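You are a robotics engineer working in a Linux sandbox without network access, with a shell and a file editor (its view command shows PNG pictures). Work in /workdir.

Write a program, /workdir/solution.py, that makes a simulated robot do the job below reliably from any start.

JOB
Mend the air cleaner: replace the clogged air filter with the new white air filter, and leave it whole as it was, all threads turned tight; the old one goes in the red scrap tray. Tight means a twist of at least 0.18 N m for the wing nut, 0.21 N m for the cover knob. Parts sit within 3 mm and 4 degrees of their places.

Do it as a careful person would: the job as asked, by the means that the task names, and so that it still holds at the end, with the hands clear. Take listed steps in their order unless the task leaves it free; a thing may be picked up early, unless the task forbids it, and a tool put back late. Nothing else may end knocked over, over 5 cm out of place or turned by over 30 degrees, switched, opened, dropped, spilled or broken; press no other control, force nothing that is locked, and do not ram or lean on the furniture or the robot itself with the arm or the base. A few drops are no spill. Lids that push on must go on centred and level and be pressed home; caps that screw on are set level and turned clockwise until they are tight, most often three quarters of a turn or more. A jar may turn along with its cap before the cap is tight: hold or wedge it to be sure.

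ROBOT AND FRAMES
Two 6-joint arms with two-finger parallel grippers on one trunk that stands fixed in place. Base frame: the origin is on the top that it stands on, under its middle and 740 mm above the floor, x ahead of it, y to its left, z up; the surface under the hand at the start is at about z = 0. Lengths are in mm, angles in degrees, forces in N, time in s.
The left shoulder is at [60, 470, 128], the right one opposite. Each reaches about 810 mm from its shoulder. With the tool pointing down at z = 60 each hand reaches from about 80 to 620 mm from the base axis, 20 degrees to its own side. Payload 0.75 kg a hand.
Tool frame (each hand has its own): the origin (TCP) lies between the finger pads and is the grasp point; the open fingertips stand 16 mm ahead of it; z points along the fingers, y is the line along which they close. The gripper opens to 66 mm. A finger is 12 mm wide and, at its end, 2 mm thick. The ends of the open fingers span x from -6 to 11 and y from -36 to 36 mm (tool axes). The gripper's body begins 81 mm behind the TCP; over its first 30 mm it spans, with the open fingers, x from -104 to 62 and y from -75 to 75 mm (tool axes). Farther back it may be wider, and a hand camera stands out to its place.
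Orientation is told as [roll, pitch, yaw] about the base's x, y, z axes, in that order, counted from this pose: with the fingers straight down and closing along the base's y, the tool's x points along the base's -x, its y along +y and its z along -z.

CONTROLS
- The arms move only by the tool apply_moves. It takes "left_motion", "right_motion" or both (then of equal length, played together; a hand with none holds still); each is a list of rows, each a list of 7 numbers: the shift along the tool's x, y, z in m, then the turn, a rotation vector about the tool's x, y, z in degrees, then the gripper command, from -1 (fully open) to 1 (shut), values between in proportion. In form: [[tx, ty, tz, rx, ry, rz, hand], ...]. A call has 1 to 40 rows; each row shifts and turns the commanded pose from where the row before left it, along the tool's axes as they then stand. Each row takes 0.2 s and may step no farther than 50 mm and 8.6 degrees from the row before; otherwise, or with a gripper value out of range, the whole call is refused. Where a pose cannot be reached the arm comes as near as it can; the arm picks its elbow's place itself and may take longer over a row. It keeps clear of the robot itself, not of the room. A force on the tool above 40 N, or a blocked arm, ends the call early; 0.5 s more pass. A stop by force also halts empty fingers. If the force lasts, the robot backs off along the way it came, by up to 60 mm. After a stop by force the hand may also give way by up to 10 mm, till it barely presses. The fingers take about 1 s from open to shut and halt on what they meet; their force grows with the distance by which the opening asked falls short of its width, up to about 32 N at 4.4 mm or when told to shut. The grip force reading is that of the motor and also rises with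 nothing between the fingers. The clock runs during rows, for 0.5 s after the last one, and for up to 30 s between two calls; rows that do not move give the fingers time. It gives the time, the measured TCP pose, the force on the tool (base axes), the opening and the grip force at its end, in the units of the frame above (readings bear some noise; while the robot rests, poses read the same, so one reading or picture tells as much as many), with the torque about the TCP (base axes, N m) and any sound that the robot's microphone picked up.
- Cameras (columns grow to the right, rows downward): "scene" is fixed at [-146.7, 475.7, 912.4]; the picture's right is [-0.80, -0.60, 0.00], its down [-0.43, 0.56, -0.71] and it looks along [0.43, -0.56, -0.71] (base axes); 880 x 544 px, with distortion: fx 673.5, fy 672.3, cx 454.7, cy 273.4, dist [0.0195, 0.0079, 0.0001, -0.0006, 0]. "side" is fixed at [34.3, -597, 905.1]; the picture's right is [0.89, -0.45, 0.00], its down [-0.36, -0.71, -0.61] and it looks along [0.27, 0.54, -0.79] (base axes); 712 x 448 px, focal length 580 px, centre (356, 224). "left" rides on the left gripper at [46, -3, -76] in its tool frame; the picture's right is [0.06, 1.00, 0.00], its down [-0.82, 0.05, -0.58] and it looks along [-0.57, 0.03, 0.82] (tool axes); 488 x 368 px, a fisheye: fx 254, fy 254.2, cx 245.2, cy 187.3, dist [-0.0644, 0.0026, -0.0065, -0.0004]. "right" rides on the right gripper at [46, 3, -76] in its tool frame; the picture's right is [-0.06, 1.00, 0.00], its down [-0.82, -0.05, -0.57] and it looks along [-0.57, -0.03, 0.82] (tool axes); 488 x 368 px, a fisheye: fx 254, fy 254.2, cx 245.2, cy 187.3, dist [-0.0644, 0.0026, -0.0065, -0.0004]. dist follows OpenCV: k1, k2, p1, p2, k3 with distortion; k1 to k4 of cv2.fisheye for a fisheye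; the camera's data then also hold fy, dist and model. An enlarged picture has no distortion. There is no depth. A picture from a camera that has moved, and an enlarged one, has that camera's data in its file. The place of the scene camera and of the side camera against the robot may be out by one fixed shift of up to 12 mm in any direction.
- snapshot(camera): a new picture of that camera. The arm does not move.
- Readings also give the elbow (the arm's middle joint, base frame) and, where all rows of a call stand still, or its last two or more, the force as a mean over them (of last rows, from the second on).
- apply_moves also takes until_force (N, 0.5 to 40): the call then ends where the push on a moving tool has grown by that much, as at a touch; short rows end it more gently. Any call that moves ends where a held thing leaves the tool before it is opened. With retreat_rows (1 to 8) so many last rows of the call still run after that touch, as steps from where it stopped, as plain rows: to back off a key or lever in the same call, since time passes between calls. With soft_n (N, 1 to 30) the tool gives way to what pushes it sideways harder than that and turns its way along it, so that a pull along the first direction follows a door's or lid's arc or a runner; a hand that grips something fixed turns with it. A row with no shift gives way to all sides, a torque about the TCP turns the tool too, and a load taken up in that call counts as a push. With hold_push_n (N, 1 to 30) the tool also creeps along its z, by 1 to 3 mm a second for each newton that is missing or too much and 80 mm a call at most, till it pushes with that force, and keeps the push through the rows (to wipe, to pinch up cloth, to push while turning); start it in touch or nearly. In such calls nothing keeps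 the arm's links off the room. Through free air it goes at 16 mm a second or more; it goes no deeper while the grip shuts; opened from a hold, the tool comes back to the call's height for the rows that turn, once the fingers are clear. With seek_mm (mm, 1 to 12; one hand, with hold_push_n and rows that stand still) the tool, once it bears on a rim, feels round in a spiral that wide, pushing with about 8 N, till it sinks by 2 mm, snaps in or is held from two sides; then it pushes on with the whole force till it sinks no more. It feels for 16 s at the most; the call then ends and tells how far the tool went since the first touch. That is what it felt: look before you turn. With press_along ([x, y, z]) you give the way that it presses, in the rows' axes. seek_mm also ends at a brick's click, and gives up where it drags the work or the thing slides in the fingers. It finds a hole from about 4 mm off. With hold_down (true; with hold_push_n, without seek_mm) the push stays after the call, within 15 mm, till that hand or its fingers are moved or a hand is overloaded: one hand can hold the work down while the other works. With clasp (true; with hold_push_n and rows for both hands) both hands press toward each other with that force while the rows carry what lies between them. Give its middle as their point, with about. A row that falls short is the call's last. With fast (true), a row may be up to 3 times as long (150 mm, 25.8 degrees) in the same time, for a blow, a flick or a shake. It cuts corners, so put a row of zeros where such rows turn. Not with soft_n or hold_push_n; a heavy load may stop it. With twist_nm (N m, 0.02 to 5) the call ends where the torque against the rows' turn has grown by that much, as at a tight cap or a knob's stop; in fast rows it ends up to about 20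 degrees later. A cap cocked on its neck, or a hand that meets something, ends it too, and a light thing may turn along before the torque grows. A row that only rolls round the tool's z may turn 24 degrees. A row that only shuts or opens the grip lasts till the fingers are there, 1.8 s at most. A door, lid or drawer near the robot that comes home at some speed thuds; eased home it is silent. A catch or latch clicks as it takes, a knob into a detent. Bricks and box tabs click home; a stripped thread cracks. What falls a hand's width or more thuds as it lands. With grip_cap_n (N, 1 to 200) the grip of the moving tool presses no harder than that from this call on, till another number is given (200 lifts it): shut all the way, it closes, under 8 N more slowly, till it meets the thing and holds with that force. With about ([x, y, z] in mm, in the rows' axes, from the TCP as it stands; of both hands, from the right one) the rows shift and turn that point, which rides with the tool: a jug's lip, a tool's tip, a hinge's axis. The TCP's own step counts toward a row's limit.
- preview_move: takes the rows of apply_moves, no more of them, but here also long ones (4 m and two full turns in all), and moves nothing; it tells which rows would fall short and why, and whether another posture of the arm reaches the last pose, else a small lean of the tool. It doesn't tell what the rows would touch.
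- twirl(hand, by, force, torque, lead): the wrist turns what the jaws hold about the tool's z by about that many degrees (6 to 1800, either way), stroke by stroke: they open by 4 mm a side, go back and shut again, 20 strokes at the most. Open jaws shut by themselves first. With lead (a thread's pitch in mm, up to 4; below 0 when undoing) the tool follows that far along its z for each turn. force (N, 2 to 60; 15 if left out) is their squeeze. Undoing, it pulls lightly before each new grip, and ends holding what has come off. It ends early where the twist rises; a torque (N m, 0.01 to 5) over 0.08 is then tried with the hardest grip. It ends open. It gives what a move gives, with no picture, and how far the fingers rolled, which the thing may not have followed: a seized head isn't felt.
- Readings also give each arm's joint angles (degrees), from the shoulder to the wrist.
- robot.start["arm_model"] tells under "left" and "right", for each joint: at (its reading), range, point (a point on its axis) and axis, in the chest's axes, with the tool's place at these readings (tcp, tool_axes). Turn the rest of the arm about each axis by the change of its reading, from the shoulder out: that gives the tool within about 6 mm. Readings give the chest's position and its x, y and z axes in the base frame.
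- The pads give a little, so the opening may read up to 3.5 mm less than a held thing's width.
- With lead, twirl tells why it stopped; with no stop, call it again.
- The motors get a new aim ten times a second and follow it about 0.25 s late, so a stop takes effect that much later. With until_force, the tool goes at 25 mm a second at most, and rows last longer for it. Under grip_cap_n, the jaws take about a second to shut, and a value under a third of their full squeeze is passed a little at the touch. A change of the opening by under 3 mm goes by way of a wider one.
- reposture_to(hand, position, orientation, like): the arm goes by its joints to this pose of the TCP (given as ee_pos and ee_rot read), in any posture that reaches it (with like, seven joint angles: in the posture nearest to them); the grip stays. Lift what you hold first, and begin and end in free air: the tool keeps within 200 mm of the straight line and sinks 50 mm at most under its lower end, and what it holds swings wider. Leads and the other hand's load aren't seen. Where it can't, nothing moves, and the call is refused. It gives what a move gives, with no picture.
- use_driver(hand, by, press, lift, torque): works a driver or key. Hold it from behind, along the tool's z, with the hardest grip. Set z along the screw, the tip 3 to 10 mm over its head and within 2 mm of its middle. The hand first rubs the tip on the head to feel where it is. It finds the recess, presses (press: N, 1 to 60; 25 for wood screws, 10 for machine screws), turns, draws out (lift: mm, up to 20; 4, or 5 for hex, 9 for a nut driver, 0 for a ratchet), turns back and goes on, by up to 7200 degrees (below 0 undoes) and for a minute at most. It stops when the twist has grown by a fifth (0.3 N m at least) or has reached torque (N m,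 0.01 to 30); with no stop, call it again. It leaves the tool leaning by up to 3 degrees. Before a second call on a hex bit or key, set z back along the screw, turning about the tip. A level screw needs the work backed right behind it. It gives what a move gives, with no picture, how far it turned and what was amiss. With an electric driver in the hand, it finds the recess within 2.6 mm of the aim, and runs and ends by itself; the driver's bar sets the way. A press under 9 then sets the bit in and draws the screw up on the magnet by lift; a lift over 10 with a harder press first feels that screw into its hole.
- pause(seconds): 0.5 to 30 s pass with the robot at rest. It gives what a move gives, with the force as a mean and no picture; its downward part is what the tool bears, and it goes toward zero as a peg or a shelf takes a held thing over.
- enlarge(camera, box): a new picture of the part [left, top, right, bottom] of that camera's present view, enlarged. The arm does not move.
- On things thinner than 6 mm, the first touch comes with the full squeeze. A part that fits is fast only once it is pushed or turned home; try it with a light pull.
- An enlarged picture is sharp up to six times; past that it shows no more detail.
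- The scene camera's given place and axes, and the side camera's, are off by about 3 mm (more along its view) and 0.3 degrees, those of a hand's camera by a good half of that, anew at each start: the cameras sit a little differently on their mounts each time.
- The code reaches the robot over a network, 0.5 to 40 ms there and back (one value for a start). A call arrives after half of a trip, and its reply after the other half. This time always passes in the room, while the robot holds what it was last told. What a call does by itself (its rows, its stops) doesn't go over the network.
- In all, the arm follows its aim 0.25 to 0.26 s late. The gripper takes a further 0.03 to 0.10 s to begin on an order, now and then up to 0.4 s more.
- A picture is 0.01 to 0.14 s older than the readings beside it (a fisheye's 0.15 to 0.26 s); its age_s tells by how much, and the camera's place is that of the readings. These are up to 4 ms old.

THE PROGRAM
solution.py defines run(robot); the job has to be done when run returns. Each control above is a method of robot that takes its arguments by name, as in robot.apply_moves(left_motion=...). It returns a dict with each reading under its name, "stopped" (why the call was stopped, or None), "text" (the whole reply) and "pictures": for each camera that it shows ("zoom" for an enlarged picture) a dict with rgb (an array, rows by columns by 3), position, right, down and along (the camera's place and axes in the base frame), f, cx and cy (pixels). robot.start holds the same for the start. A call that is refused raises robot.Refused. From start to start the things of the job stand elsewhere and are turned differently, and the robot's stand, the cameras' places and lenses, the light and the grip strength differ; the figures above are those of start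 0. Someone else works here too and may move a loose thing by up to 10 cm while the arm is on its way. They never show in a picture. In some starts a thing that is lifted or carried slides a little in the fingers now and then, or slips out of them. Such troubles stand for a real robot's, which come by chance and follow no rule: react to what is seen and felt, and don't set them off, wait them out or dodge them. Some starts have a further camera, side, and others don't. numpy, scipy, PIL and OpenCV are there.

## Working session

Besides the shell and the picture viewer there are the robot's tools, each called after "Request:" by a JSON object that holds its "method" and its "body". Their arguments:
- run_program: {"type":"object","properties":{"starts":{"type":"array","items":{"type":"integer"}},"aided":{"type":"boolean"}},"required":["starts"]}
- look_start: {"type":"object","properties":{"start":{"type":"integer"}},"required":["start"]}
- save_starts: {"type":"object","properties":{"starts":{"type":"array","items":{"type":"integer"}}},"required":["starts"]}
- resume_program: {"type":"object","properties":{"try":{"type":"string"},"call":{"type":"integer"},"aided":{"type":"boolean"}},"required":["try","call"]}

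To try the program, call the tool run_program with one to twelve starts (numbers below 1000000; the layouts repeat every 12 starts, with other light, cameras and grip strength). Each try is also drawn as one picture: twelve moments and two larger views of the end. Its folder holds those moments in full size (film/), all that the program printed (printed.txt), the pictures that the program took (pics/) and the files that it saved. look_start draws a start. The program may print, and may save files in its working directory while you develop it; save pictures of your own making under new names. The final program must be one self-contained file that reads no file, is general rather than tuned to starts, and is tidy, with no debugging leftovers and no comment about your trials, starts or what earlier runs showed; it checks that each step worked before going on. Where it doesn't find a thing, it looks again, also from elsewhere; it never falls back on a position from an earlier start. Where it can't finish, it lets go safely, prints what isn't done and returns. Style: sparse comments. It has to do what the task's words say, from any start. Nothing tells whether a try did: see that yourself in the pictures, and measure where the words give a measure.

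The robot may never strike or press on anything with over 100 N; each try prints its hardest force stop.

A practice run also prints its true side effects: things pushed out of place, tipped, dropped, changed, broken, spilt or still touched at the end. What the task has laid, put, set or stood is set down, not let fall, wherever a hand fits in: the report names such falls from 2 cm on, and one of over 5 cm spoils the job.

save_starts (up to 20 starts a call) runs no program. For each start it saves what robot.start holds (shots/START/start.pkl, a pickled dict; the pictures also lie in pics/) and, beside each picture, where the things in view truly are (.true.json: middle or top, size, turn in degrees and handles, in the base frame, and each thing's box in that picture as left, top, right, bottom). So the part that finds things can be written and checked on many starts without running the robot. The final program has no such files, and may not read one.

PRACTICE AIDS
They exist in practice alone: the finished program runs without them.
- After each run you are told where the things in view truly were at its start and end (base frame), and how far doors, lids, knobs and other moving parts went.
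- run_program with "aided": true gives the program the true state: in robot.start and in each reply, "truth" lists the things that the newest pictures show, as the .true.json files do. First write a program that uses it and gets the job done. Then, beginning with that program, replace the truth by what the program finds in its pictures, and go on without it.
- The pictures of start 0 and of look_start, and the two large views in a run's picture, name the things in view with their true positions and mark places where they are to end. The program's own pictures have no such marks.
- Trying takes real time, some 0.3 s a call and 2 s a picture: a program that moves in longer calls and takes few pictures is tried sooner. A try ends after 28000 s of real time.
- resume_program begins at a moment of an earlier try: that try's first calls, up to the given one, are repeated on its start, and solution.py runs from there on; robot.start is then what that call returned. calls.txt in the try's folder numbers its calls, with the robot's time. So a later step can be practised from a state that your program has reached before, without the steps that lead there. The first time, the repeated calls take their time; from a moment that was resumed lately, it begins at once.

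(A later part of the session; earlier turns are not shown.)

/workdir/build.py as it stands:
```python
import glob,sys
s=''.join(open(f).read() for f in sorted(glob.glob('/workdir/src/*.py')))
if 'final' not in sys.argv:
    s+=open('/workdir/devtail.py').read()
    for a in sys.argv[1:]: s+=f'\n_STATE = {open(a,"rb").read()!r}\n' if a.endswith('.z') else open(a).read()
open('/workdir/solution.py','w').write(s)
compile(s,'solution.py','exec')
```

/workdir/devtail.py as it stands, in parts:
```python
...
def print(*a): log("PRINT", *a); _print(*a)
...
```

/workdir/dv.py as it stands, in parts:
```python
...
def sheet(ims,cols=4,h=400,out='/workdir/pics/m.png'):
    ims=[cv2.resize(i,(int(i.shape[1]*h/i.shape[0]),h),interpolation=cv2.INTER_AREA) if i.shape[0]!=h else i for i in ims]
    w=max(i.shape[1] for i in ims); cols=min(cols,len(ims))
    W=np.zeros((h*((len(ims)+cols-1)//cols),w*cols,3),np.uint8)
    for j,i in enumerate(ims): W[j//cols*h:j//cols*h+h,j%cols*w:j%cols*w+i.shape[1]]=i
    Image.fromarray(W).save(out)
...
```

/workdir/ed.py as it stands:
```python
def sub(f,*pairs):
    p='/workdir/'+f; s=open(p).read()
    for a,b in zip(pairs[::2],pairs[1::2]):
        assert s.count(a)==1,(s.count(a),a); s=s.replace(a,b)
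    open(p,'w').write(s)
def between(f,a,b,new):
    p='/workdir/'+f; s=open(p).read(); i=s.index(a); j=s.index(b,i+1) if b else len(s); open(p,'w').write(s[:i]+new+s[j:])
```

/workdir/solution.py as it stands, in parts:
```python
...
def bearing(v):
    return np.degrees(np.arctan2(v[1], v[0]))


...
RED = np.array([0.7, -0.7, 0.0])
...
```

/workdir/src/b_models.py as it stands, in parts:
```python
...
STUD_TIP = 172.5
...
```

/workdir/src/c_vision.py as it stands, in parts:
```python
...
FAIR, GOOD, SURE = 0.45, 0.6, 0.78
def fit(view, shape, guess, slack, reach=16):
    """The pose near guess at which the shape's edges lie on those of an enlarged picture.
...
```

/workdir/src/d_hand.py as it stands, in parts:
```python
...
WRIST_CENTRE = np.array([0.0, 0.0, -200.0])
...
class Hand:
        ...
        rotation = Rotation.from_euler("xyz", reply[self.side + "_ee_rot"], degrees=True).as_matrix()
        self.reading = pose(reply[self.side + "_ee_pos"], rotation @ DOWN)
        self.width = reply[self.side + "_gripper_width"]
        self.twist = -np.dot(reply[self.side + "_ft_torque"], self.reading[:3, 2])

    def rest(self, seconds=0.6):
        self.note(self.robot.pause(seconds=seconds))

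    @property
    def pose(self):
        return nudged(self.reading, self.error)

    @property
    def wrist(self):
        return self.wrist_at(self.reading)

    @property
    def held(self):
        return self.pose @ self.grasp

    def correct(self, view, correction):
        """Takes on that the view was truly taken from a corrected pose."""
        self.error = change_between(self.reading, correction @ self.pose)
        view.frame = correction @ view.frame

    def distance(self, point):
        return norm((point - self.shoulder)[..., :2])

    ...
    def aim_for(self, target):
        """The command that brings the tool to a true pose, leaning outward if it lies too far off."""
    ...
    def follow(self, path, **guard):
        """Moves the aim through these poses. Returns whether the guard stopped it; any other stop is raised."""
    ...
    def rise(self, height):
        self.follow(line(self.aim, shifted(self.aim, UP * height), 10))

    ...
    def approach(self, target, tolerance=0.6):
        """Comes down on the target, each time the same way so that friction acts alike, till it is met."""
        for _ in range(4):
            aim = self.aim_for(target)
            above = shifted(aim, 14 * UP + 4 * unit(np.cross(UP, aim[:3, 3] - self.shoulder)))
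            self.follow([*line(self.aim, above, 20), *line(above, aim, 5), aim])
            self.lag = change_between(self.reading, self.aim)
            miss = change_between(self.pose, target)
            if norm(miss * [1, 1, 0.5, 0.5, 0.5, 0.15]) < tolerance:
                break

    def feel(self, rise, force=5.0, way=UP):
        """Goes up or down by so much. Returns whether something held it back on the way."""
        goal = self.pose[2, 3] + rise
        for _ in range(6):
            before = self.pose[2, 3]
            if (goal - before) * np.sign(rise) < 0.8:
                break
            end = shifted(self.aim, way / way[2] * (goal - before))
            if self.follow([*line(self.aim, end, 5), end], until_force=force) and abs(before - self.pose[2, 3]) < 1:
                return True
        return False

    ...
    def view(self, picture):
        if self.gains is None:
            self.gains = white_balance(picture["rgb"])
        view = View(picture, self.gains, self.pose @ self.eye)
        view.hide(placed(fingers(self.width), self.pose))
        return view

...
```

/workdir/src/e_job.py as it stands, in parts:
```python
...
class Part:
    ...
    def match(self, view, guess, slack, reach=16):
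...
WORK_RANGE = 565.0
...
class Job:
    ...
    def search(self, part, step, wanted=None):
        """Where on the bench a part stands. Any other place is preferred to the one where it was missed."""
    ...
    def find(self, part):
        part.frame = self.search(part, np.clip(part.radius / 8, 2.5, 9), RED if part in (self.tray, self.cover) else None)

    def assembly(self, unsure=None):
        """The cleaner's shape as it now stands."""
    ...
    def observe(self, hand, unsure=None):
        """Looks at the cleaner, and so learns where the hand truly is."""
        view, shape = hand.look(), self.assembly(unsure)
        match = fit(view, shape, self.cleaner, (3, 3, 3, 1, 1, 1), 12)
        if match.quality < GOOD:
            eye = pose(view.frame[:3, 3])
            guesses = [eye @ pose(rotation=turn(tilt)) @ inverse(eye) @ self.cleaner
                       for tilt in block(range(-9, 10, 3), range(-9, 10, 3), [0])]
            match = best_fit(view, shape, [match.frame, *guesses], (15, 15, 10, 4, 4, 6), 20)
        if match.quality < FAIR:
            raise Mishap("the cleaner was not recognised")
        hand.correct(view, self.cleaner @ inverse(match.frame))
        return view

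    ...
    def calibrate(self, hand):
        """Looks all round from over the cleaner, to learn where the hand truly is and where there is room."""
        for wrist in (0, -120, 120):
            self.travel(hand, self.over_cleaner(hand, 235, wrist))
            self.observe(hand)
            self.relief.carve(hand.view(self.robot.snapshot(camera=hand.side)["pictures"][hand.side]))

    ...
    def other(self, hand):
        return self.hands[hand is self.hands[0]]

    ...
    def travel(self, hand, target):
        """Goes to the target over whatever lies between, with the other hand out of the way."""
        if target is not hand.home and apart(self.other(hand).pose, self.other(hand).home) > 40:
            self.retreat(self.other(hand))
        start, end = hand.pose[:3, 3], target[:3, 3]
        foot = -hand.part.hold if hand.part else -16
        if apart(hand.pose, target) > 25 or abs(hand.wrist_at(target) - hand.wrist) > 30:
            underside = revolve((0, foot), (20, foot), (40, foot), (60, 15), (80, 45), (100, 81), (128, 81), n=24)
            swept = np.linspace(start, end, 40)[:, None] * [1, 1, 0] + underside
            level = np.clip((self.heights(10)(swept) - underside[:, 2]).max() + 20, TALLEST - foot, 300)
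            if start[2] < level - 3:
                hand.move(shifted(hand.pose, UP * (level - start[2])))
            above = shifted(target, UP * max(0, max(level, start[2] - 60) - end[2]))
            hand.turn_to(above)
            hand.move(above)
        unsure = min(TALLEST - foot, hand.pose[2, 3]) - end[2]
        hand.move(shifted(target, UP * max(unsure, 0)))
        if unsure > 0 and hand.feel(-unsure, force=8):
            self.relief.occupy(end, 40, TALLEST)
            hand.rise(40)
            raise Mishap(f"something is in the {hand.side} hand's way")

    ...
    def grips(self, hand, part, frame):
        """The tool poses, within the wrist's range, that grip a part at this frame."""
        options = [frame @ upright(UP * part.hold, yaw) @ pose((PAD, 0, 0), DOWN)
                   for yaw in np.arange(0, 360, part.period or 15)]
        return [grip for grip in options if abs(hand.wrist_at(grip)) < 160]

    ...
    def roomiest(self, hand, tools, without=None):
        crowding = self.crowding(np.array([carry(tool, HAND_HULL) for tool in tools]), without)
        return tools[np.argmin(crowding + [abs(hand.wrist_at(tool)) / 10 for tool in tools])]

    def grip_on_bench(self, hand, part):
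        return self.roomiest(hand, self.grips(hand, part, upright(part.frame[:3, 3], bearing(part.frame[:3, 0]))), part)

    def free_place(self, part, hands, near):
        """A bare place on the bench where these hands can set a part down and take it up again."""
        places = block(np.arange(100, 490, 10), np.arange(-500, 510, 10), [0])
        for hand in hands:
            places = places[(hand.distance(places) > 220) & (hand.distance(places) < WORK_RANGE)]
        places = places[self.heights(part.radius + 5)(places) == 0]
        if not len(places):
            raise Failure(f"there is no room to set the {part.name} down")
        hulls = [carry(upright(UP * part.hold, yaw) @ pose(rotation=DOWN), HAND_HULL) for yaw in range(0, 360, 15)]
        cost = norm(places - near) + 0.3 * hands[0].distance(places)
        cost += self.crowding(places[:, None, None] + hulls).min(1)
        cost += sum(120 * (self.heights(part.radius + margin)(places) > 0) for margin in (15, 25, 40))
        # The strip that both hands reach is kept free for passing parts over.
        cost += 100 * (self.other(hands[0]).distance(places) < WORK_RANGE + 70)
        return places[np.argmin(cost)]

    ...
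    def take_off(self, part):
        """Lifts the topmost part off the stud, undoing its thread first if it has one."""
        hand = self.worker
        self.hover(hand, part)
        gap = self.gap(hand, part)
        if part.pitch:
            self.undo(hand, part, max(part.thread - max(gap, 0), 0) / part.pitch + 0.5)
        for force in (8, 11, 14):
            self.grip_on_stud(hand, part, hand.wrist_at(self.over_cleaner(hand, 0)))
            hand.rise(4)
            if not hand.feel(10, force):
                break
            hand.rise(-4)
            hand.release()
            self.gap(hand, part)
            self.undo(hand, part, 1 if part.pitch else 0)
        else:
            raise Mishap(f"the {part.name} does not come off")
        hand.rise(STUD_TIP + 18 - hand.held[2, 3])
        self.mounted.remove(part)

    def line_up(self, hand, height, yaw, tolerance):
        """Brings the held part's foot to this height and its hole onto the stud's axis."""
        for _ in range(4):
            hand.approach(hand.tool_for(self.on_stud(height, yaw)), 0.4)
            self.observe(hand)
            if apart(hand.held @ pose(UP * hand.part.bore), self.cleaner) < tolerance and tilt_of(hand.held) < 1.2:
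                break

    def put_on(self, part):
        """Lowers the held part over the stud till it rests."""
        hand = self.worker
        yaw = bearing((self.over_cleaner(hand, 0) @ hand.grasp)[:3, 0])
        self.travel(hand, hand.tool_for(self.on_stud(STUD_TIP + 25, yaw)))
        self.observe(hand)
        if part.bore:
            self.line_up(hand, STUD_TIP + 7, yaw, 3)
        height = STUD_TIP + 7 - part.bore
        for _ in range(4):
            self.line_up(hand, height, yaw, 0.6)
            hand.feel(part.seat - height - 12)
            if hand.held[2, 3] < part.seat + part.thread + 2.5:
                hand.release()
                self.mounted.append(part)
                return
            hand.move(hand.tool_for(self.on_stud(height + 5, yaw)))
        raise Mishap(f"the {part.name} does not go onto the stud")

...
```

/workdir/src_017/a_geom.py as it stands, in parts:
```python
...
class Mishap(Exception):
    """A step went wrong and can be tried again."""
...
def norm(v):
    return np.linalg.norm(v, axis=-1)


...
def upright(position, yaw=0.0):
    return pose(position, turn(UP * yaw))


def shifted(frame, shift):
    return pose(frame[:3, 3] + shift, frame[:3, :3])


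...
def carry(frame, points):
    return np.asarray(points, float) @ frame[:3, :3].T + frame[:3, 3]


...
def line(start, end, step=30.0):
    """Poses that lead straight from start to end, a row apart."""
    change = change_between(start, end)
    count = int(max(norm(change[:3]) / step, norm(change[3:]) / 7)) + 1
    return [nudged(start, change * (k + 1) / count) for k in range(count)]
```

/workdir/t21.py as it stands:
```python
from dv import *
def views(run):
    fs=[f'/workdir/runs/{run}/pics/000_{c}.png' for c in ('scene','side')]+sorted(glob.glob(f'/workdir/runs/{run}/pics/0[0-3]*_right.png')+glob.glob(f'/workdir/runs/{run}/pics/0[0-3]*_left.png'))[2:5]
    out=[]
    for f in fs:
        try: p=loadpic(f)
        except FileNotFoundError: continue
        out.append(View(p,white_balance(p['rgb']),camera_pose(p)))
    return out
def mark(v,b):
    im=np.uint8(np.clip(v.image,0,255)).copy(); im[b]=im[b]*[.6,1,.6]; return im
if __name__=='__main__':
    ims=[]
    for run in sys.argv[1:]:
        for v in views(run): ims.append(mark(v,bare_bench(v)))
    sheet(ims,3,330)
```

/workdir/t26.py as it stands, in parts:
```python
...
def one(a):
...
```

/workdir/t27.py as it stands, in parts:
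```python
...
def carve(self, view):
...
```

```bash
cd /workdir && cp -r src src_019 && cat > e1.py <<'EOF'
from ed import *
sub('src/e_job.py',
'''        if match.quality < GOOD:
            eye = pose(view.frame[:3, 3])''','''        if match.quality < GOOD and not hand.part:
            eye = pose(view.frame[:3, 3])''',
'''            self.observe(hand)
            self.relief.carve(''','''            view, shape = self.observe(hand), self.assembly()
            # Which end of the base is the long one is hard to tell from afar.
            ends = [self.cleaner, self.cleaner @ upright((0, 0, 0), 180)]
            self.cleaner = max(ends, key=lambda end: fit(view, shape, end, (3, 3, 3, 1, 1, 1), 12).quality)
            self.relief.carve(''',
'''hand.feel(-unsure, force=8)''','''hand.feel(-unsure, force=11)''',
'''        cost = norm(places - near) + 0.3 * hands[0].distance(places)
''','''        reach = hands[0].distance(places)
        cost = norm(places - near) + 0.3 * reach + 2 * np.maximum(reach - 490, 0)
''',
'''for force in (8, 11, 14):''','''for force in (13, 17, 21):''',
'''        if part.bore:
            self.line_up(hand, STUD_TIP + 7, yaw, 3)
        height = STUD_TIP + 7 - part.bore
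''','''        height = STUD_TIP + 7 - part.bore
        if part.bore:
            self.line_up(hand, STUD_TIP + 7, yaw, 2)
            if hand.feel(10 - part.bore, force=11):
                hand.rise(15)
                raise Mishap(f"the {part.name} does not go over the filter")
''')
sub('src/d_hand.py',
'''        for _ in range(4):
            aim = self.aim_for(target)''','''        for leeway in (1, 1, 1, 3, 3, 5, 5):
            aim = self.aim_for(target)''',
'''0.15]) < tolerance:''','''0.15]) < tolerance * leeway:''',
'''            end = shifted(self.aim, way / way[2] * (goal - before))
            if self.follow([*line(self.aim, end, 5), end], until_force=force) and abs(before - self.pose[2, 3]) < 1:
''','''            end = shifted(self.aim, way / way[2] * (goal - before))
            stopped = self.follow([*line(self.aim, end, 5), end], until_force=force + self.friction)
            if stopped and abs(before - self.pose[2, 3]) < 1:
''',
'''    def correct(self, view, correction):''','''    @property
    def friction(self):
        """The force that the joints of a nearly straight arm add to the reading."""
        return np.interp(norm(carry(self.reading, WRIST_CENTRE) - self.shoulder), (555, 590), (0, 7))

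    def correct(self, view, correction):''')
EOF
python3 e1.py && python3 build.py && time python3 t26.py
```

```text
016_start0 side 1:  (100,-250)m60,c91,L999 (400,-310)m40,c0,L999 (280,-480)m40,c170,L999 (140,-170)m40,c8,L999 R(150,-20)m40,c78,L999
016_start0 side 0:  (100,-250)m60,c91,L999 (400,-310)m40,c0,L999 (280,-480)m40,c170,L999 (140,-170)m40,c8,L999 R(160,-30)m40,c28,L999
017_start1 side 1:  (290,-160)m40,c61,L197 (220,-290)m40,c0,L299 (350,-110)m40,c8,L145 (330,-250)m40,c0,L285 R(290,10)m40,c15,L31 R(300,-30)m40,c5,L51
017_start1 side 0:  (290,-160)m40,c61,L197 (220,-290)m40,c0,L299 (350,-110)m40,c8,L145 (330,-250)m40,c0,L285 R(290,10)m40,c15,L31 R(300,-30)m40,c5,L51
017_start2 side 1:  (160,-190)m50,c5,L212 (260,-180)m40,c0,L170 (180,-250)m20,c214,L265 (120,10)m40,c21,L110 R(210,70)m40,c45,L86
017_start2 side 0:  (160,-190)m50,c8,L212 (260,-180)m40,c0,L170 (140,10)m40,c168,L144 (340,-270)m40,c0,L254 R(100,90)m40,c30,L122
017_start3 side 1:  (380,150)m40,c0,L70 (280,450)m40,c0,L119 (420,80)m40,c16,L66 (480,150)m40,c30,L17
017_start3 side 0:  (400,160)m40,c15,L52 (280,450)m40,c0,L119 (420,80)m40,c16,L66 (370,230)m20,c175,L78
017_start4 side 1:  (120,-240)m60,c0,L999 (280,-500)m40,c0,L999 (180,-160)m40,c98,L999 (280,-140)m40,c8,L999 R(150,-20)m40,c58,L999
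017_start4 side 0:  (120,-240)m60,c0,L999 (270,-130)m40,c0,L999 (280,-490)m40,c111,L999 (160,-160)m40,c26,L999 R(150,-20)m40,c58,L999
017_start5 side 1:  (210,-290)m40,c0,L280 (270,-170)m40,c0,L156 (290,-300)m40,c100,L280 (180,-70)m50,c0,L112 R(170,40)m40,c15,L109
017_start5 side 0:  (210,-290)m40,c0,L280 (270,-170)m40,c0,L156 (300,-290)m40,c145,L269 (180,-70)m50,c0,L112 R(170,40)m40,c15,L109
017_start6 side 1:  (190,160)m40,c98,L177 (290,180)m40,c14,L110 (110,170)m40,c0,L259 (160,250)m40,c0,L245
017_start6 side 0:  (190,160)m40,c98,L177 (290,180)m40,c14,L110 (110,170)m40,c0,L259 (150,250)m40,c12,L236
017_start7 side 1:  (380,130)m40,c24,L50 (110,170)m40,c0,L350 (330,190)m40,c36,L101 (420,220)m40,c15,L56
017_start7 side 0:  (380,130)m40,c24,L50 (110,170)m40,c0,L350 (330,190)m40,c38,L101 (420,220)m40,c15,L56
017_start8 side 1:  (190,-280)m40,c28,L162 (230,-190)m40,c0,L68 (250,-330)m40,c35,L211 (320,-270)m40,c6,L153 R(180,-80)m0,c818,L28
017_start8 side 0:  (190,-280)m40,c36,L162 (250,-200)m40,c0,L78 (250,-330)m40,c66,L211 (340,-280)m40,c0,L158 R(180,-80)m0,c842,L28
017_start9 side 1:  (240,-250)m40,c30,L283 (260,-150)m40,c0,L161 (240,-340)m50,c46,L373 (330,-260)m40,c0,L276 R(200,20)m40,c8,L86
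017_start9 side 0:  (230,-270)m40,c76,L304 (260,-170)m40,c0,L179 (250,-350)m40,c19,L383 (320,-280)m40,c0,L294 R(210,30)m50,c1,L75
017_start10 side 1:  (160,160)m50,c80,L212 (390,110)m40,c0,L60 (140,240)m40,c86,L261 (120,80)m40,c124,L238
017_start10 side 0:  (160,160)m50,c80,L212 (390,110)m40,c0,L60 (140,240)m40,c86,L261 (110,110)m20,c10,L239
017_start11 side 1:  (140,-180)m50,c20,L999 (290,-290)m40,c0,L999 (400,-150)m40,c34,L999 (400,-240)m40,c0,L999 R(220,70)m40,c12,L999 R(150,20)m40,c54,L999
017_start11 side 0:  (390,-180)m40,c36,L999 (130,-170)m40,c0,L999 (320,-270)m40,c94,L999 (410,-90)m40,c10,L999 R(220,70)m40,c12,L999 R(150,20)m40,c54,L999
real	0m10.878s
user	0m19.085s
sys	0m0.820s
```

```bash
cd /workdir && cat t20.py | head -40; cat > t32.py <<'EOF'
from t26 import *
R=[one((r,1)) for r in ('017_start8','019_start116')]
print('\n'.join(r[0] for r in R)); 
im=np.array(Image.open('runs/019_start116/pics/000_scene.png').convert('RGB'))
sheet([r[1] for r in R]+[im],2,480)
EOF
python3 t32.py
```

```text
"""t20.py run state... : relief maps"""
from dv import *
import zlib
_PARTS = ("new", "old", "plate", "nut", "cover", "knob", "tray")
def load(run,st):
    d=pickle.loads(zlib.decompress(open(f'/workdir/runs/{run}/states/{int(st):04d}.z','rb').read()))
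    class R: start=d['start']
    j=Job(R)
    for n in _PARTS: getattr(j, n).frame = d["frames"][n]
    j.mounted = [getattr(j, n) for n in d["mounted"]]; j.relief.top = np.float64(d["top"]); j.cleaner = d["cleaner"]; j.worker = j.hands[d["worker"]]
    for h, s in zip(j.hands, d["hands"]): vars(h).update(s, part=s["part"] and getattr(j, s["part"]))
    return j
def drawmap(j,title=''):
    top=j.heights(0)(j.relief.cells)
    im=cv2.applyColorMap(np.uint8(top/270*255),cv2.COLORMAP_TURBO)[::-1,::-1,::-1].copy(); im[top[::-1,::-1]==0]=255
    im=cv2.resize(im,None,fx=5,fy=5,interpolation=cv2.INTER_NEAREST)
    P=lambda x,y:(int((695-y)/2),int((695-x)/2))
    for x in range(0,700,100): cv2.line(im,P(x,-700),P(x,700),(150,150,150),1)
    for y in range(-600,700,100): cv2.line(im,P(-150,y),P(700,y),(150,150,150) if y else (0,0,0),1)
    for h in j.hands: cv2.circle(im,P(*h.shoulder[:2]),int(WORK_RANGE/2),(255,0,255),1)
    cv2.putText(im,title,(3,16),0,.6,(255,255,255),2)
    return im,P
if __name__=='__main__':
    ims=[]
    for a in sys.argv[1:]:
        if 'start' in a: run=a
        else: ims.append(drawmap(load(run,a),run+' '+a)[0])
    sheet(ims,2,425)
017_start8 side 1:  (190,-280)m40,c28,L162 (230,-190)m40,c0,L68 (250,-330)m40,c35,L211 (320,-270)m40,c6,L153 R(180,-80)m0,c818,L28
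019_start116 side 1:  (190,-280)m40,c32,L162 (220,-180)m40,c0,L49 (240,-340)m40,c18,L221 (300,-270)m40,c0,L105 R(190,-70)m10,c727,L15
```

View /workdir/pics/m.png

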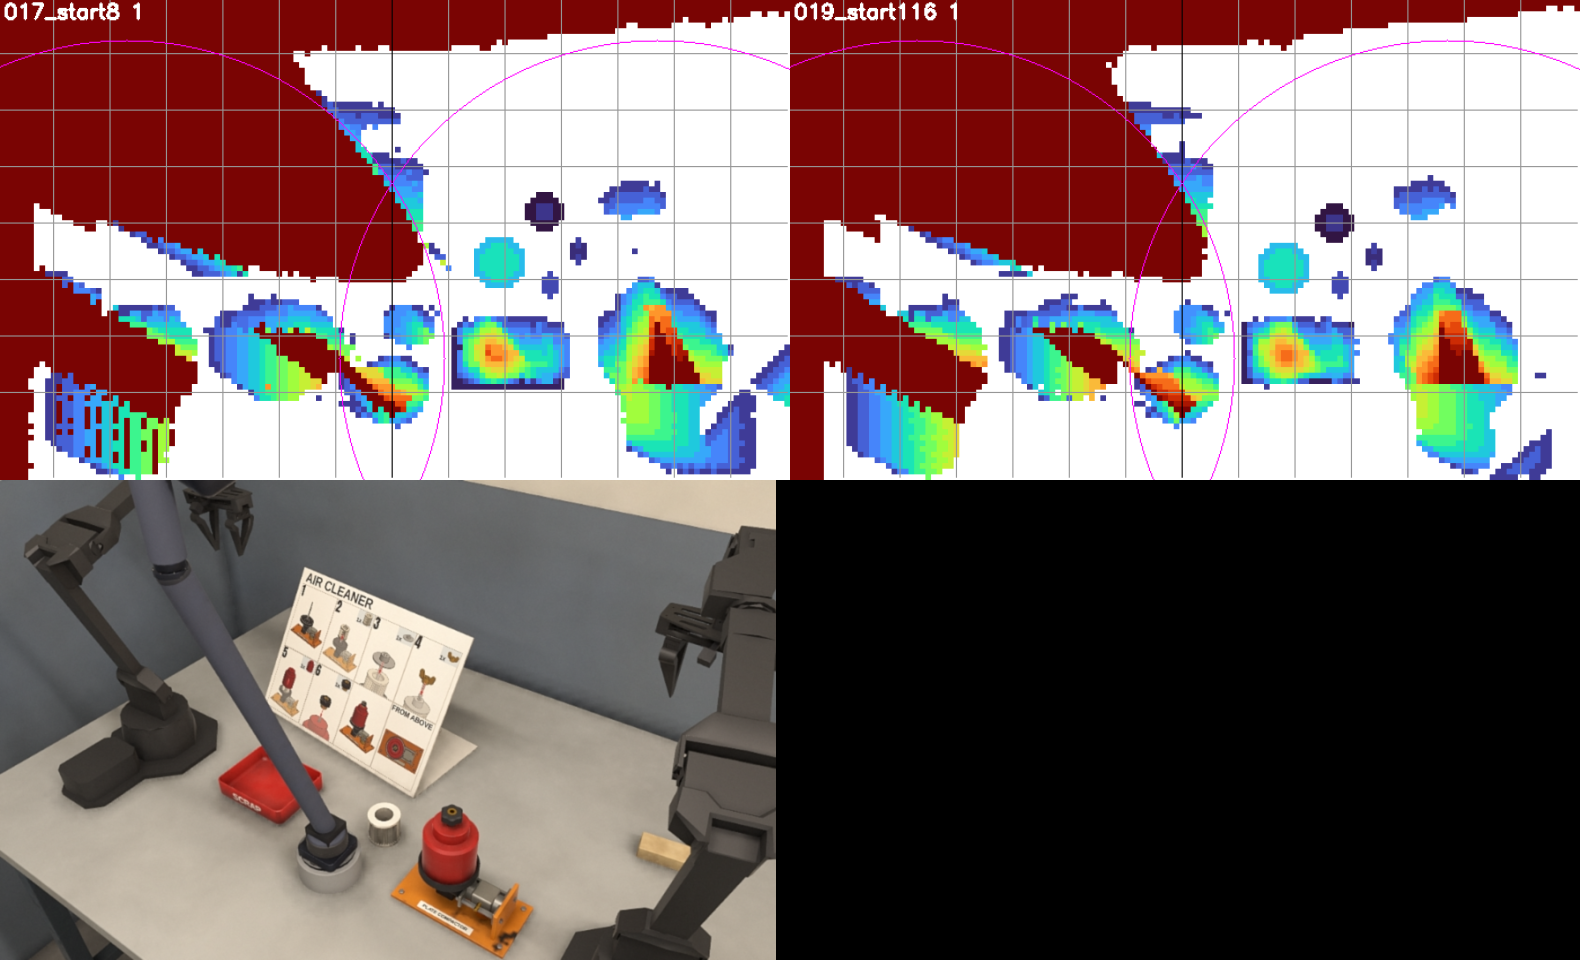

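```bash
cd /workdir && python3 - <<'EOF'
from ed import *
sub('src/e_job.py','''        cost += 100 * (self.other(hands[0]).distance(places) < WORK_RANGE + 70)''','''        cost += 150 * (self.other(hands[0]).distance(places) < WORK_RANGE + 50 + 1.5 * part.height)''')
EOF
python3 t26.py
```

```text
016_start0 side 1:  (100,-250)m60,c91,L999 (400,-310)m40,c0,L999 (280,-480)m40,c170,L999 (140,-170)m40,c8,L999 R(150,-20)m40,c78,L999
016_start0 side 0:  (100,-250)m60,c91,L999 (400,-310)m40,c0,L999 (280,-480)m40,c170,L999 (140,-170)m40,c8,L999 R(160,-30)m40,c28,L999
017_start1 side 1:  (290,-160)m40,c61,L197 (220,-290)m40,c0,L299 (350,-110)m40,c8,L145 (330,-250)m40,c0,L285 R(290,10)m40,c15,L31 R(300,-30)m40,c5,L51
017_start1 side 0:  (290,-160)m40,c61,L197 (220,-290)m40,c0,L299 (350,-110)m40,c8,L145 (330,-250)m40,c0,L285 R(290,10)m40,c15,L31 R(300,-30)m40,c5,L51
017_start2 side 1:  (160,-190)m50,c5,L212 (300,-240)m40,c0,L192 (290,-130)m40,c254,L124 (190,-260)m20,c46,L234 R(100,60)m40,c0,L130
017_start2 side 0:  (160,-190)m50,c8,L212 (310,-240)m40,c0,L198 (290,-130)m40,c226,L123 (230,-180)m20,c19,L192 R(110,50)m40,c0,L123
017_start3 side 1:  (380,150)m40,c0,L70 (280,450)m40,c0,L119 (420,80)m40,c16,L66 (480,150)m40,c30,L17
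017_start3 side 0:  (400,160)m40,c15,L52 (280,450)m40,c0,L119 (420,80)m40,c16,L66 (370,230)m20,c175,L78
017_start4 side 1:  (120,-240)m60,c0,L999 (280,-500)m40,c0,L999 (160,-170)m40,c36,L999 (260,-140)m40,c8,L999 R(150,-20)m40,c58,L999
017_start4 side 0:  (120,-240)m60,c0,L999 (350,-500)m40,c0,L999 (160,-170)m40,c36,L999 (260,-140)m40,c8,L999 R(150,-20)m40,c58,L999
017_start5 side 1:  (210,-290)m40,c0,L280 (300,-240)m40,c0,L188 (290,-130)m40,c246,L113 (180,-80)m40,c0,L102 R(160,30)m40,c28,L84
017_start5 side 0:  (210,-290)m40,c0,L280 (300,-240)m40,c0,L188 (290,-130)m40,c246,L113 (180,-80)m40,c0,L102 R(160,30)m40,c30,L101
017_start6 side 1:  (190,170)m50,c23,L228 (370,210)m50,c28,L83 (110,180)m40,c0,L259 (160,260)m40,c28,L231
017_start6 side 0:  (190,170)m50,c23,L228 (370,210)m50,c28,L83 (110,180)m40,c0,L259 (150,260)m40,c36,L215
017_start7 side 1:  (380,130)m40,c24,L50 (330,230)m40,c0,L104 (130,170)m40,c51,L334 (430,50)m40,c0,L108
017_start7 side 0:  (380,130)m40,c24,L50 (330,230)m40,c0,L104 (130,170)m40,c51,L334 (430,50)m40,c0,L108
017_start8 side 1:  (190,-280)m40,c28,L162 (290,-250)m40,c0,L84 (200,-190)m40,c164,L86 (240,-340)m20,c12,L194 R(180,-80)m0,c783,L28
017_start8 side 0:  (190,-280)m40,c36,L162 (290,-250)m40,c0,L84 (260,-360)m40,c284,L244 (200,-210)m20,c72,L108 R(180,-80)m0,c838,L28
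017_start9 side 1:  (240,-250)m40,c30,L283 (250,-350)m40,c0,L353 (260,-150)m60,c0,L184 (330,-230)m40,c0,L211 R(200,20)m40,c8,L86
017_start9 side 0:  (230,-270)m40,c76,L304 (330,-230)m40,c0,L219 (240,-160)m40,c58,L194 (260,-360)m40,c27,L368 R(210,30)m50,c1,L75
017_start10 side 1:  (160,180)m60,c15,L242 (390,110)m40,c0,L60 (100,230)m40,c8,L255 (100,100)m40,c1,L251
017_start10 side 0:  (160,180)m60,c25,L210 (390,110)m40,c0,L60 (100,230)m40,c8,L255 (100,110)m40,c20,L248
017_start11 side 1:  (140,-180)m50,c20,L999 (290,-290)m40,c0,L999 (400,-150)m40,c34,L999 (400,-240)m40,c0,L999 R(220,70)m40,c12,L999 R(150,20)m40,c54,L999
017_start11 side 0:  (390,-180)m40,c36,L999 (290,-290)m40,c0,L999 (110,-180)m60,c159,L999 (410,-270)m40,c8,L999 R(220,70)m40,c12,L999 R(150,20)m40,c54,L999
```

```bash
cd /workdir && python3 - <<'EOF'
from ed import *
sub('src/e_job.py',
'''        part.frame = self.search(part, np.clip(part.radius / 8, 2.5, 9), RED if part in (self.tray, self.cover) else None)
''','''        colour = RED if part in (self.tray, self.cover) else None
        part.frame = self.search(part, np.clip(part.radius / 8, 2.5, 9), colour)
''',
'''        return self.roomiest(hand, self.grips(hand, part, upright(part.frame[:3, 3], bearing(part.frame[:3, 0]))), part)
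''','''        standing = upright(part.frame[:3, 3], bearing(part.frame[:3, 0]))
        return self.roomiest(hand, self.grips(hand, part, standing), part)
''')
EOF
python3 build.py final && awk 'length>120{print FILENAME": "FNR": "length}' solution.py; ls runs/019_*/pics/000_side.png | wc -l; python3 build.py; cat runs/019_start112/printed.txt
```

```text
12
new filter: 0.7 mm off its seat
filter plate: 0.8 mm off its seat
wing nut: 0.9 mm off its seat, tight at 0.39 N m
Trying again: the right hand was stopped
cover: 1.0 mm off its seat
cover knob: 0.6 mm off its seat, tight at 0.43 N m
calls 795 t 1125.4 cpu 27
```

Request:
{"method": "run_program", "body": {"starts": [120,121,122,123,124,125,126,127,128,129,130,131], "aided": false}}

```text
start 120: the program ran to its end; ended at 1179 s after 839 calls; force stops 0; side effects: none; picture: runs/020_start120/film.png
truly, at the start (base frame, mm): white air filter middle [373.0, -188.0, 25.0], turned 41.0 degrees; air cleaner cover middle [260.0, -280.0, 116.0], turned -90.0 degrees; cover knob middle [260.0, -280.0, 170.0], turned -90.0 degrees; red scrap tray top [280.0, 100.0, 4.0], turned -90.0 degrees; beige paver middle [520.0, -530.0, 12.0], turned -82.0 degrees
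truly, at the end (base frame, mm): white air filter middle [260.0, -280.0, 97.0], turned 69.0 degrees; air cleaner cover middle [260.0, -281.0, 116.0], turned -93.0 degrees; cover knob middle [260.0, -280.0, 170.0], turned 61.0 degrees; clogged air filter middle [281.0, 103.0, 29.0], turned 168.0 degrees; red scrap tray top [280.0, 100.0, 4.0], turned -90.0 degrees; beige paver middle [520.0, -530.0, 12.0], turned -82.0 degrees
new filter: 1.0 mm off its seat
Trying again: the filter plate slipped
filter plate: 0.7 mm off its seat
wing nut: 0.4 mm off its seat, tight at 0.35 N m
cover: 1.0 mm off its seat
cover knob: 1.1 mm off its seat, tight at 0.44 N m
calls 839 t 1178.9 cpu 27

start 121: the program ran to its end; ended at 1276 s after 913 calls; force stops 0; side effects: none; picture: runs/020_start121/film.png
truly, at the start (base frame, mm): white air filter middle [145.0, 151.0, 25.0], turned 64.0 degrees; air cleaner cover middle [160.0, -80.0, 116.0], turned -90.0 degrees; cover knob middle [160.0, -80.0, 170.0], turned -90.0 degrees; red scrap tray top [180.0, 300.0, 4.0], turned -90.0 degrees; leaflet middle [396.0, 327.0, 133.0], turned -99.0 degrees; beige paver middle [420.0, -330.0, 12.0], turned -82.0 degrees; red scrap tray middle [180.0, 300.0, 18.0], turned -90.0 degrees
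truly, at the end (base frame, mm): white air filter middle [160.0, -80.0, 97.0], turned -101.0 degrees; air cleaner cover middle [160.0, -81.0, 116.0], turned -89.0 degrees; cover knob middle [160.0, -80.0, 170.0], turned -75.0 degrees; clogged air filter middle [175.0, 295.0, 29.0], turned -116.0 degrees; red scrap tray top [180.0, 300.0, 4.0], turned -90.0 degrees; leaflet middle [396.0, 327.0, 133.0], turned -99.0 degrees; beige paver middle [420.0, -330.0, 12.0], turned -82.0 degrees; red scrap tray middle [180.0, 300.0, 18.0], turned -90.0 degrees
new filter: 1.0 mm off its seat
filter plate: 0.7 mm off its seat
wing nut: 0.5 mm off its seat, tight at 0.35 N m
cover: 1.1 mm off its seat
cover knob: 1.0 mm off its seat, tight at 0.42 N m
calls 913 t 1276.1 cpu 25

start 122: the program ran to its end; ended at 1128 s after 797 calls; force stops 0; side effects: none; picture: runs/020_start122/film.png
truly, at the start (base frame, mm): white air filter middle [200.0, -84.0, 25.0], turned 0.0 degrees; air cleaner cover middle [10.0, -130.0, 116.0], turned -90.0 degrees; cover knob middle [10.0, -130.0, 170.0], turned -90.0 degrees; red scrap tray top [30.0, 250.0, 4.0], turned -90.0 degrees; leaflet middle [380.0, 286.0, 133.0], turned -80.0 degrees; beige paver middle [270.0, -380.0, 12.0], turned -82.0 degrees
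truly, at the end (base frame, mm): white air filter middle [10.0, -130.0, 97.0], turned 28.0 degrees; air cleaner cover middle [10.0, -131.0, 116.0], turned -92.0 degrees; cover knob middle [10.0, -130.0, 170.0], turned 47.0 degrees; clogged air filter middle [37.0, 246.0, 29.0], turned 114.0 degrees; red scrap tray top [30.0, 250.0, 4.0], turned -90.0 degrees; beige paver middle [270.0, -380.0, 12.0], turned -82.0 degrees; leaflet middle [380.0, 286.0, 133.0], turned -80.0 degrees
new filter: 1.0 mm off its seat
filter plate: 0.6 mm off its seat
wing nut: 1.1 mm off its seat, tight at 0.34 N m
cover: 1.1 mm off its seat
cover knob: 1.2 mm off its seat, tight at 0.40 N m
calls 797 t 1127.5 cpu 24

start 123: the program ran to its end; ended at 1257 s after 884 calls; force stops 0; side effects: none; picture: runs/020_start123/film.png
truly, at the start (base frame, mm): white air filter middle [309.0, 57.0, 25.0], turned 31.0 degrees; air cleaner cover middle [160.0, 20.0, 116.0], turned -90.0 degrees; cover knob middle [160.0, 20.0, 170.0], turned -90.0 degrees; red scrap tray top [231.0, 233.0, 4.0], turned -127.0 degrees; red scrap tray middle [231.0, 233.0, 18.0], turned -127.0 degrees; beige paver middle [420.0, -230.0, 12.0], turned -82.0 degrees; leaflet middle [537.0, 439.0, 133.0], turned -79.0 degrees
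truly, at the end (base frame, mm): white air filter middle [160.0, 20.0, 97.0], turned 66.0 degrees; air cleaner cover middle [159.0, 19.0, 116.0], turned -136.0 degrees; cover knob middle [160.0, 20.0, 170.0], turned 48.0 degrees; clogged air filter middle [230.0, 230.0, 29.0], turned 116.0 degrees; red scrap tray top [231.0, 233.0, 4.0], turned -127.0 degrees; leaflet middle [537.0, 439.0, 133.0], turned -79.0 degrees; red scrap tray middle [231.0, 233.0, 18.0], turned -127.0 degrees; beige paver middle [420.0, -230.0, 12.0], turned -82.0 degrees
new filter: 1.1 mm off its seat
filter plate: 1.0 mm off its seat
wing nut: 0.9 mm off its seat, tight at 0.34 N m
cover: 0.8 mm off its seat
cover knob: 1.0 mm off its seat, tight at 0.42 N m
calls 884 t 1257.4 cpu 24

start 124: the program ran to its end; ended at 1107 s after 795 calls; force stops 0; side effects: none; picture: runs/020_start124/film.png
truly, at the start (base frame, mm): white air filter middle [378.0, -284.0, 25.0], turned -173.0 degrees; air cleaner cover middle [260.0, -280.0, 116.0], turned -90.0 degrees; cover knob middle [260.0, -280.0, 170.0], turned -90.0 degrees; red scrap tray top [280.0, 100.0, 4.0], turned -90.0 degrees
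truly, at the end (base frame, mm): white air filter middle [260.0, -280.0, 97.0], turned -75.0 degrees; air cleaner cover middle [261.0, -280.0, 116.0], turned -87.0 degrees; cover knob middle [260.0, -280.0, 170.0], turned 60.0 degrees; clogged air filter middle [285.0, 101.0, 29.0], turned 164.0 degrees; red scrap tray top [280.0, 100.0, 4.0], turned -90.0 degrees; beige paver middle [520.0, -530.0, 12.0], turned -82.0 degrees
new filter: 1.4 mm off its seat
filter plate: 1.1 mm off its seat
wing nut: 0.8 mm off its seat, tight at 0.38 N m
cover: 0.8 mm off its seat
cover knob: 0.9 mm off its seat, tight at 0.40 N m
calls 795 t 1107.3 cpu 25

start 125: the program ran to its end; ended at 1142 s after 791 calls; force stops 0; side effects: none; picture: runs/020_start125/film.png
truly, at the start (base frame, mm): white air filter middle [140.0, -186.0, 25.0], turned -53.0 degrees; air cleaner cover middle [10.0, -180.0, 116.0], turned -90.0 degrees; cover knob middle [10.0, -180.0, 170.0], turned -90.0 degrees; red scrap tray top [30.0, 200.0, 4.0], turned -90.0 degrees; leaflet middle [361.0, 276.0, 133.0], turned -71.0 degrees; beige paver middle [270.0, -430.0, 12.0], turned -82.0 degrees
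truly, at the end (base frame, mm): white air filter middle [10.0, -180.0, 97.0], turned 55.0 degrees; air cleaner cover middle [10.0, -180.0, 116.0], turned -90.0 degrees; cover knob middle [10.0, -180.0, 170.0], turned 60.0 degrees; clogged air filter middle [23.0, 201.0, 29.0], turned 97.0 degrees; red scrap tray top [30.0, 200.0, 4.0], turned -90.0 degrees; beige paver middle [270.0, -430.0, 12.0], turned -82.0 degrees; leaflet middle [361.0, 276.0, 133.0], turned -71.0 degrees
new filter: 0.9 mm off its seat
filter plate: 0.9 mm off its seat
wing nut: 0.9 mm off its seat, tight at 0.35 N m
cover: 0.6 mm off its seat
cover knob: 1.1 mm off its seat, tight at 0.44 N m
calls 791 t 1141.7 cpu 23

start 126: the program ran to its end; ended at 1193 s after 849 calls; force stops 0; side effects: none; picture: runs/020_start126/film.png
truly, at the start (base frame, mm): white air filter middle [365.0, 59.0, 25.0], turned -73.0 degrees; air cleaner cover middle [260.0, 20.0, 116.0], turned -90.0 degrees; cover knob middle [260.0, 20.0, 170.0], turned -90.0 degrees; red scrap tray top [280.0, 400.0, 4.0], turned -90.0 degrees; red scrap tray middle [280.0, 400.0, 18.0], turned -90.0 degrees; leaflet middle [535.0, 420.0, 133.0], turned -84.0 degrees
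truly, at the end (base frame, mm): white air filter middle [260.0, 20.0, 97.0], turned -69.0 degrees; air cleaner cover middle [259.0, 21.0, 116.0], turned -70.0 degrees; cover knob middle [260.0, 20.0, 170.0], turned 60.0 degrees; clogged air filter middle [281.0, 410.0, 29.0], turned -65.0 degrees; red scrap tray top [280.0, 400.0, 4.0], turned -90.0 degrees; red scrap tray middle [280.0, 400.0, 18.0], turned -90.0 degrees; leaflet middle [535.0, 420.0, 133.0], turned -84.0 degrees
new filter: 1.1 mm off its seat
filter plate: 0.8 mm off its seat
wing nut: 0.8 mm off its seat, tight at 0.34 N m
cover: 1.5 mm off its seat
cover knob: 0.9 mm off its seat, tight at 0.39 N m
calls 849 t 1193.5 cpu 24

start 127: the program ran to its end; ended at 1296 s after 911 calls; force stops 0; side effects: none; picture: runs/020_start127/film.png
truly, at the start (base frame, mm): white air filter middle [224.0, 143.0, 25.0], turned -121.0 degrees; air cleaner cover middle [260.0, 20.0, 116.0], turned -90.0 degrees; cover knob middle [260.0, 20.0, 170.0], turned -90.0 degrees; red scrap tray top [280.0, 400.0, 4.0], turned -90.0 degrees; red scrap tray middle [280.0, 400.0, 18.0], turned -90.0 degrees; leaflet middle [652.0, 398.0, 133.0], turned -104.0 degrees; beige paver middle [520.0, -230.0, 12.0], turned -82.0 degrees
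truly, at the end (base frame, mm): white air filter middle [260.0, 20.0, 97.0], turned -171.0 degrees; air cleaner cover middle [261.0, 19.0, 116.0], turned -91.0 degrees; cover knob middle [260.0, 20.0, 170.0], turned 59.0 degrees; clogged air filter middle [287.0, 401.0, 29.0], turned -46.0 degrees; red scrap tray top [280.0, 400.0, 4.0], turned -90.0 degrees; red scrap tray middle [280.0, 400.0, 18.0], turned -90.0 degrees; leaflet middle [652.0, 398.0, 133.0], turned -104.0 degrees
Trying again: the left hand was stopped
new filter: 0.9 mm off its seat
Trying again: the filter plate slipped
filter plate: 0.7 mm off its seat
wing nut: 1.5 mm off its seat, tight at 0.35 N m
cover: 1.4 mm off its seat
cover knob: 0.8 mm off its seat, tight at 0.40 N m
calls 911 t 1295.8 cpu 23

start 128: the program ran to its end; ended at 1187 s after 839 calls; force stops 0; side effects: none; picture: runs/020_start128/film.png
truly, at the start (base frame, mm): white air filter middle [106.0, -30.0, 25.0], turned -89.0 degrees; air cleaner cover middle [60.0, -180.0, 116.0], turned -90.0 degrees; cover knob middle [60.0, -180.0, 170.0], turned -90.0 degrees; red scrap tray top [80.0, 200.0, 4.0], turned -90.0 degrees; leaflet middle [325.0, 172.0, 133.0], turned -97.0 degrees; beige paver middle [320.0, -430.0, 12.0], turned -82.0 degrees
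truly, at the end (base frame, mm): white air filter middle [60.0, -180.0, 97.0], turned -25.0 degrees; air cleaner cover middle [60.0, -180.0, 116.0], turned -95.0 degrees; cover knob middle [60.0, -180.0, 170.0], turned 58.0 degrees; clogged air filter middle [97.0, 200.0, 29.0], turned 74.0 degrees; red scrap tray top [80.0, 200.0, 4.0], turned -90.0 degrees; beige paver middle [320.0, -430.0, 12.0], turned -82.0 degrees; leaflet middle [325.0, 172.0, 133.0], turned -97.0 degrees
new filter: 1.0 mm off its seat
filter plate: 0.9 mm off its seat
wing nut: 1.1 mm off its seat, tight at 0.37 N m
cover: 0.7 mm off its seat
cover knob: 0.9 mm off its seat, tight at 0.42 N m
calls 839 t 1186.5 cpu 20

start 129: the program ran to its end; ended at 1053 s after 763 calls; force stops 0; side effects: none; picture: runs/020_start129/film.png
truly, at the start (base frame, mm): white air filter middle [92.0, -21.0, 25.0], turned -82.0 degrees; air cleaner cover middle [110.0, -180.0, 116.0], turned -90.0 degrees; cover knob middle [110.0, -180.0, 170.0], turned -90.0 degrees; red scrap tray top [130.0, 200.0, 4.0], turned -90.0 degrees; leaflet middle [367.0, 327.0, 133.0], turned -75.0 degrees; beige paver middle [370.0, -430.0, 12.0], turned -82.0 degrees; red scrap tray middle [130.0, 200.0, 18.0], turned -90.0 degrees
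truly, at the end (base frame, mm): white air filter middle [110.0, -180.0, 97.0], turned 21.0 degrees; air cleaner cover middle [110.0, -181.0, 116.0], turned -90.0 degrees; cover knob middle [110.0, -180.0, 170.0], turned 1.0 degrees; clogged air filter middle [135.0, 198.0, 29.0], turned 111.0 degrees; red scrap tray top [130.0, 200.0, 4.0], turned -90.0 degrees; leaflet middle [367.0, 327.0, 133.0], turned -75.0 degrees; beige paver middle [370.0, -430.0, 12.0], turned -82.0 degrees
Trying again: the filter plate slipped
new filter: 0.8 mm off its seat
filter plate: 0.8 mm off its seat
wing nut: 0.9 mm off its seat, tight at 0.35 N m
cover: 0.9 mm off its seat
cover knob: 0.8 mm off its seat, tight at 0.39 N m
calls 763 t 1052.7 cpu 20

start 130: the program ran to its end; ended at 1179 s after 843 calls; force stops 0; side effects: none; picture: runs/020_start130/film.png
truly, at the start (base frame, mm): white air filter middle [298.0, 228.0, 25.0], turned -70.0 degrees; air cleaner cover middle [260.0, 20.0, 116.0], turned -90.0 degrees; cover knob middle [260.0, 20.0, 170.0], turned -90.0 degrees; red scrap tray top [280.0, 400.0, 4.0], turned -90.0 degrees; red scrap tray middle [280.0, 400.0, 18.0], turned -90.0 degrees; leaflet middle [582.0, 396.0, 133.0], turned -103.0 degrees; beige paver middle [520.0, -230.0, 12.0], turned -82.0 degrees
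truly, at the end (base frame, mm): white air filter middle [260.0, 20.0, 97.0], turned 50.0 degrees; air cleaner cover middle [260.0, 21.0, 116.0], turned -90.0 degrees; cover knob middle [260.0, 20.0, 170.0], turned 60.0 degrees; clogged air filter middle [278.0, 398.0, 29.0], turned -44.0 degrees; red scrap tray top [280.0, 400.0, 4.0], turned -90.0 degrees; red scrap tray middle [280.0, 400.0, 18.0], turned -90.0 degrees; leaflet middle [582.0, 396.0, 133.0], turned -103.0 degrees
new filter: 1.5 mm off its seat
filter plate: 1.4 mm off its seat
Trying again: the fingers missed the wing nut
wing nut: 1.6 mm off its seat, tight at 0.46 N m
cover: 1.0 mm off its seat
cover knob: 0.7 mm off its seat, tight at 0.42 N m
calls 843 t 1178.6 cpu 20

start 131: the program ran to its end; ended at 1236 s after 872 calls; force stops 0; side effects: none; picture: runs/020_start131/film.png
truly, at the start (base frame, mm): white air filter middle [367.0, 60.0, 25.0], turned 100.0 degrees; air cleaner cover middle [260.0, -80.0, 116.0], turned -90.0 degrees; cover knob middle [260.0, -80.0, 170.0], turned -90.0 degrees; red scrap tray top [280.0, 300.0, 4.0], turned -90.0 degrees; red scrap tray middle [280.0, 300.0, 18.0], turned -90.0 degrees
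truly, at the end (base frame, mm): white air filter middle [260.0, -80.0, 97.0], turned 46.0 degrees; air cleaner cover middle [260.0, -81.0, 116.0], turned -87.0 degrees; cover knob middle [260.0, -80.0, 170.0], turned 47.0 degrees; clogged air filter middle [284.0, 302.0, 29.0], turned -80.0 degrees; red scrap tray top [280.0, 300.0, 4.0], turned -90.0 degrees; red scrap tray middle [280.0, 300.0, 18.0], turned -90.0 degrees; beige paver middle [520.0, -330.0, 12.0], turned -82.0 degrees
new filter: 0.6 mm off its seat
filter plate: 0.8 mm off its seat
wing nut: 0.9 mm off its seat, tight at 0.46 N m
cover: 0.7 mm off its seat
cover knob: 0.7 mm off its seat, tight at 0.39 N m
calls 872 t 1235.8 cpu 21
```

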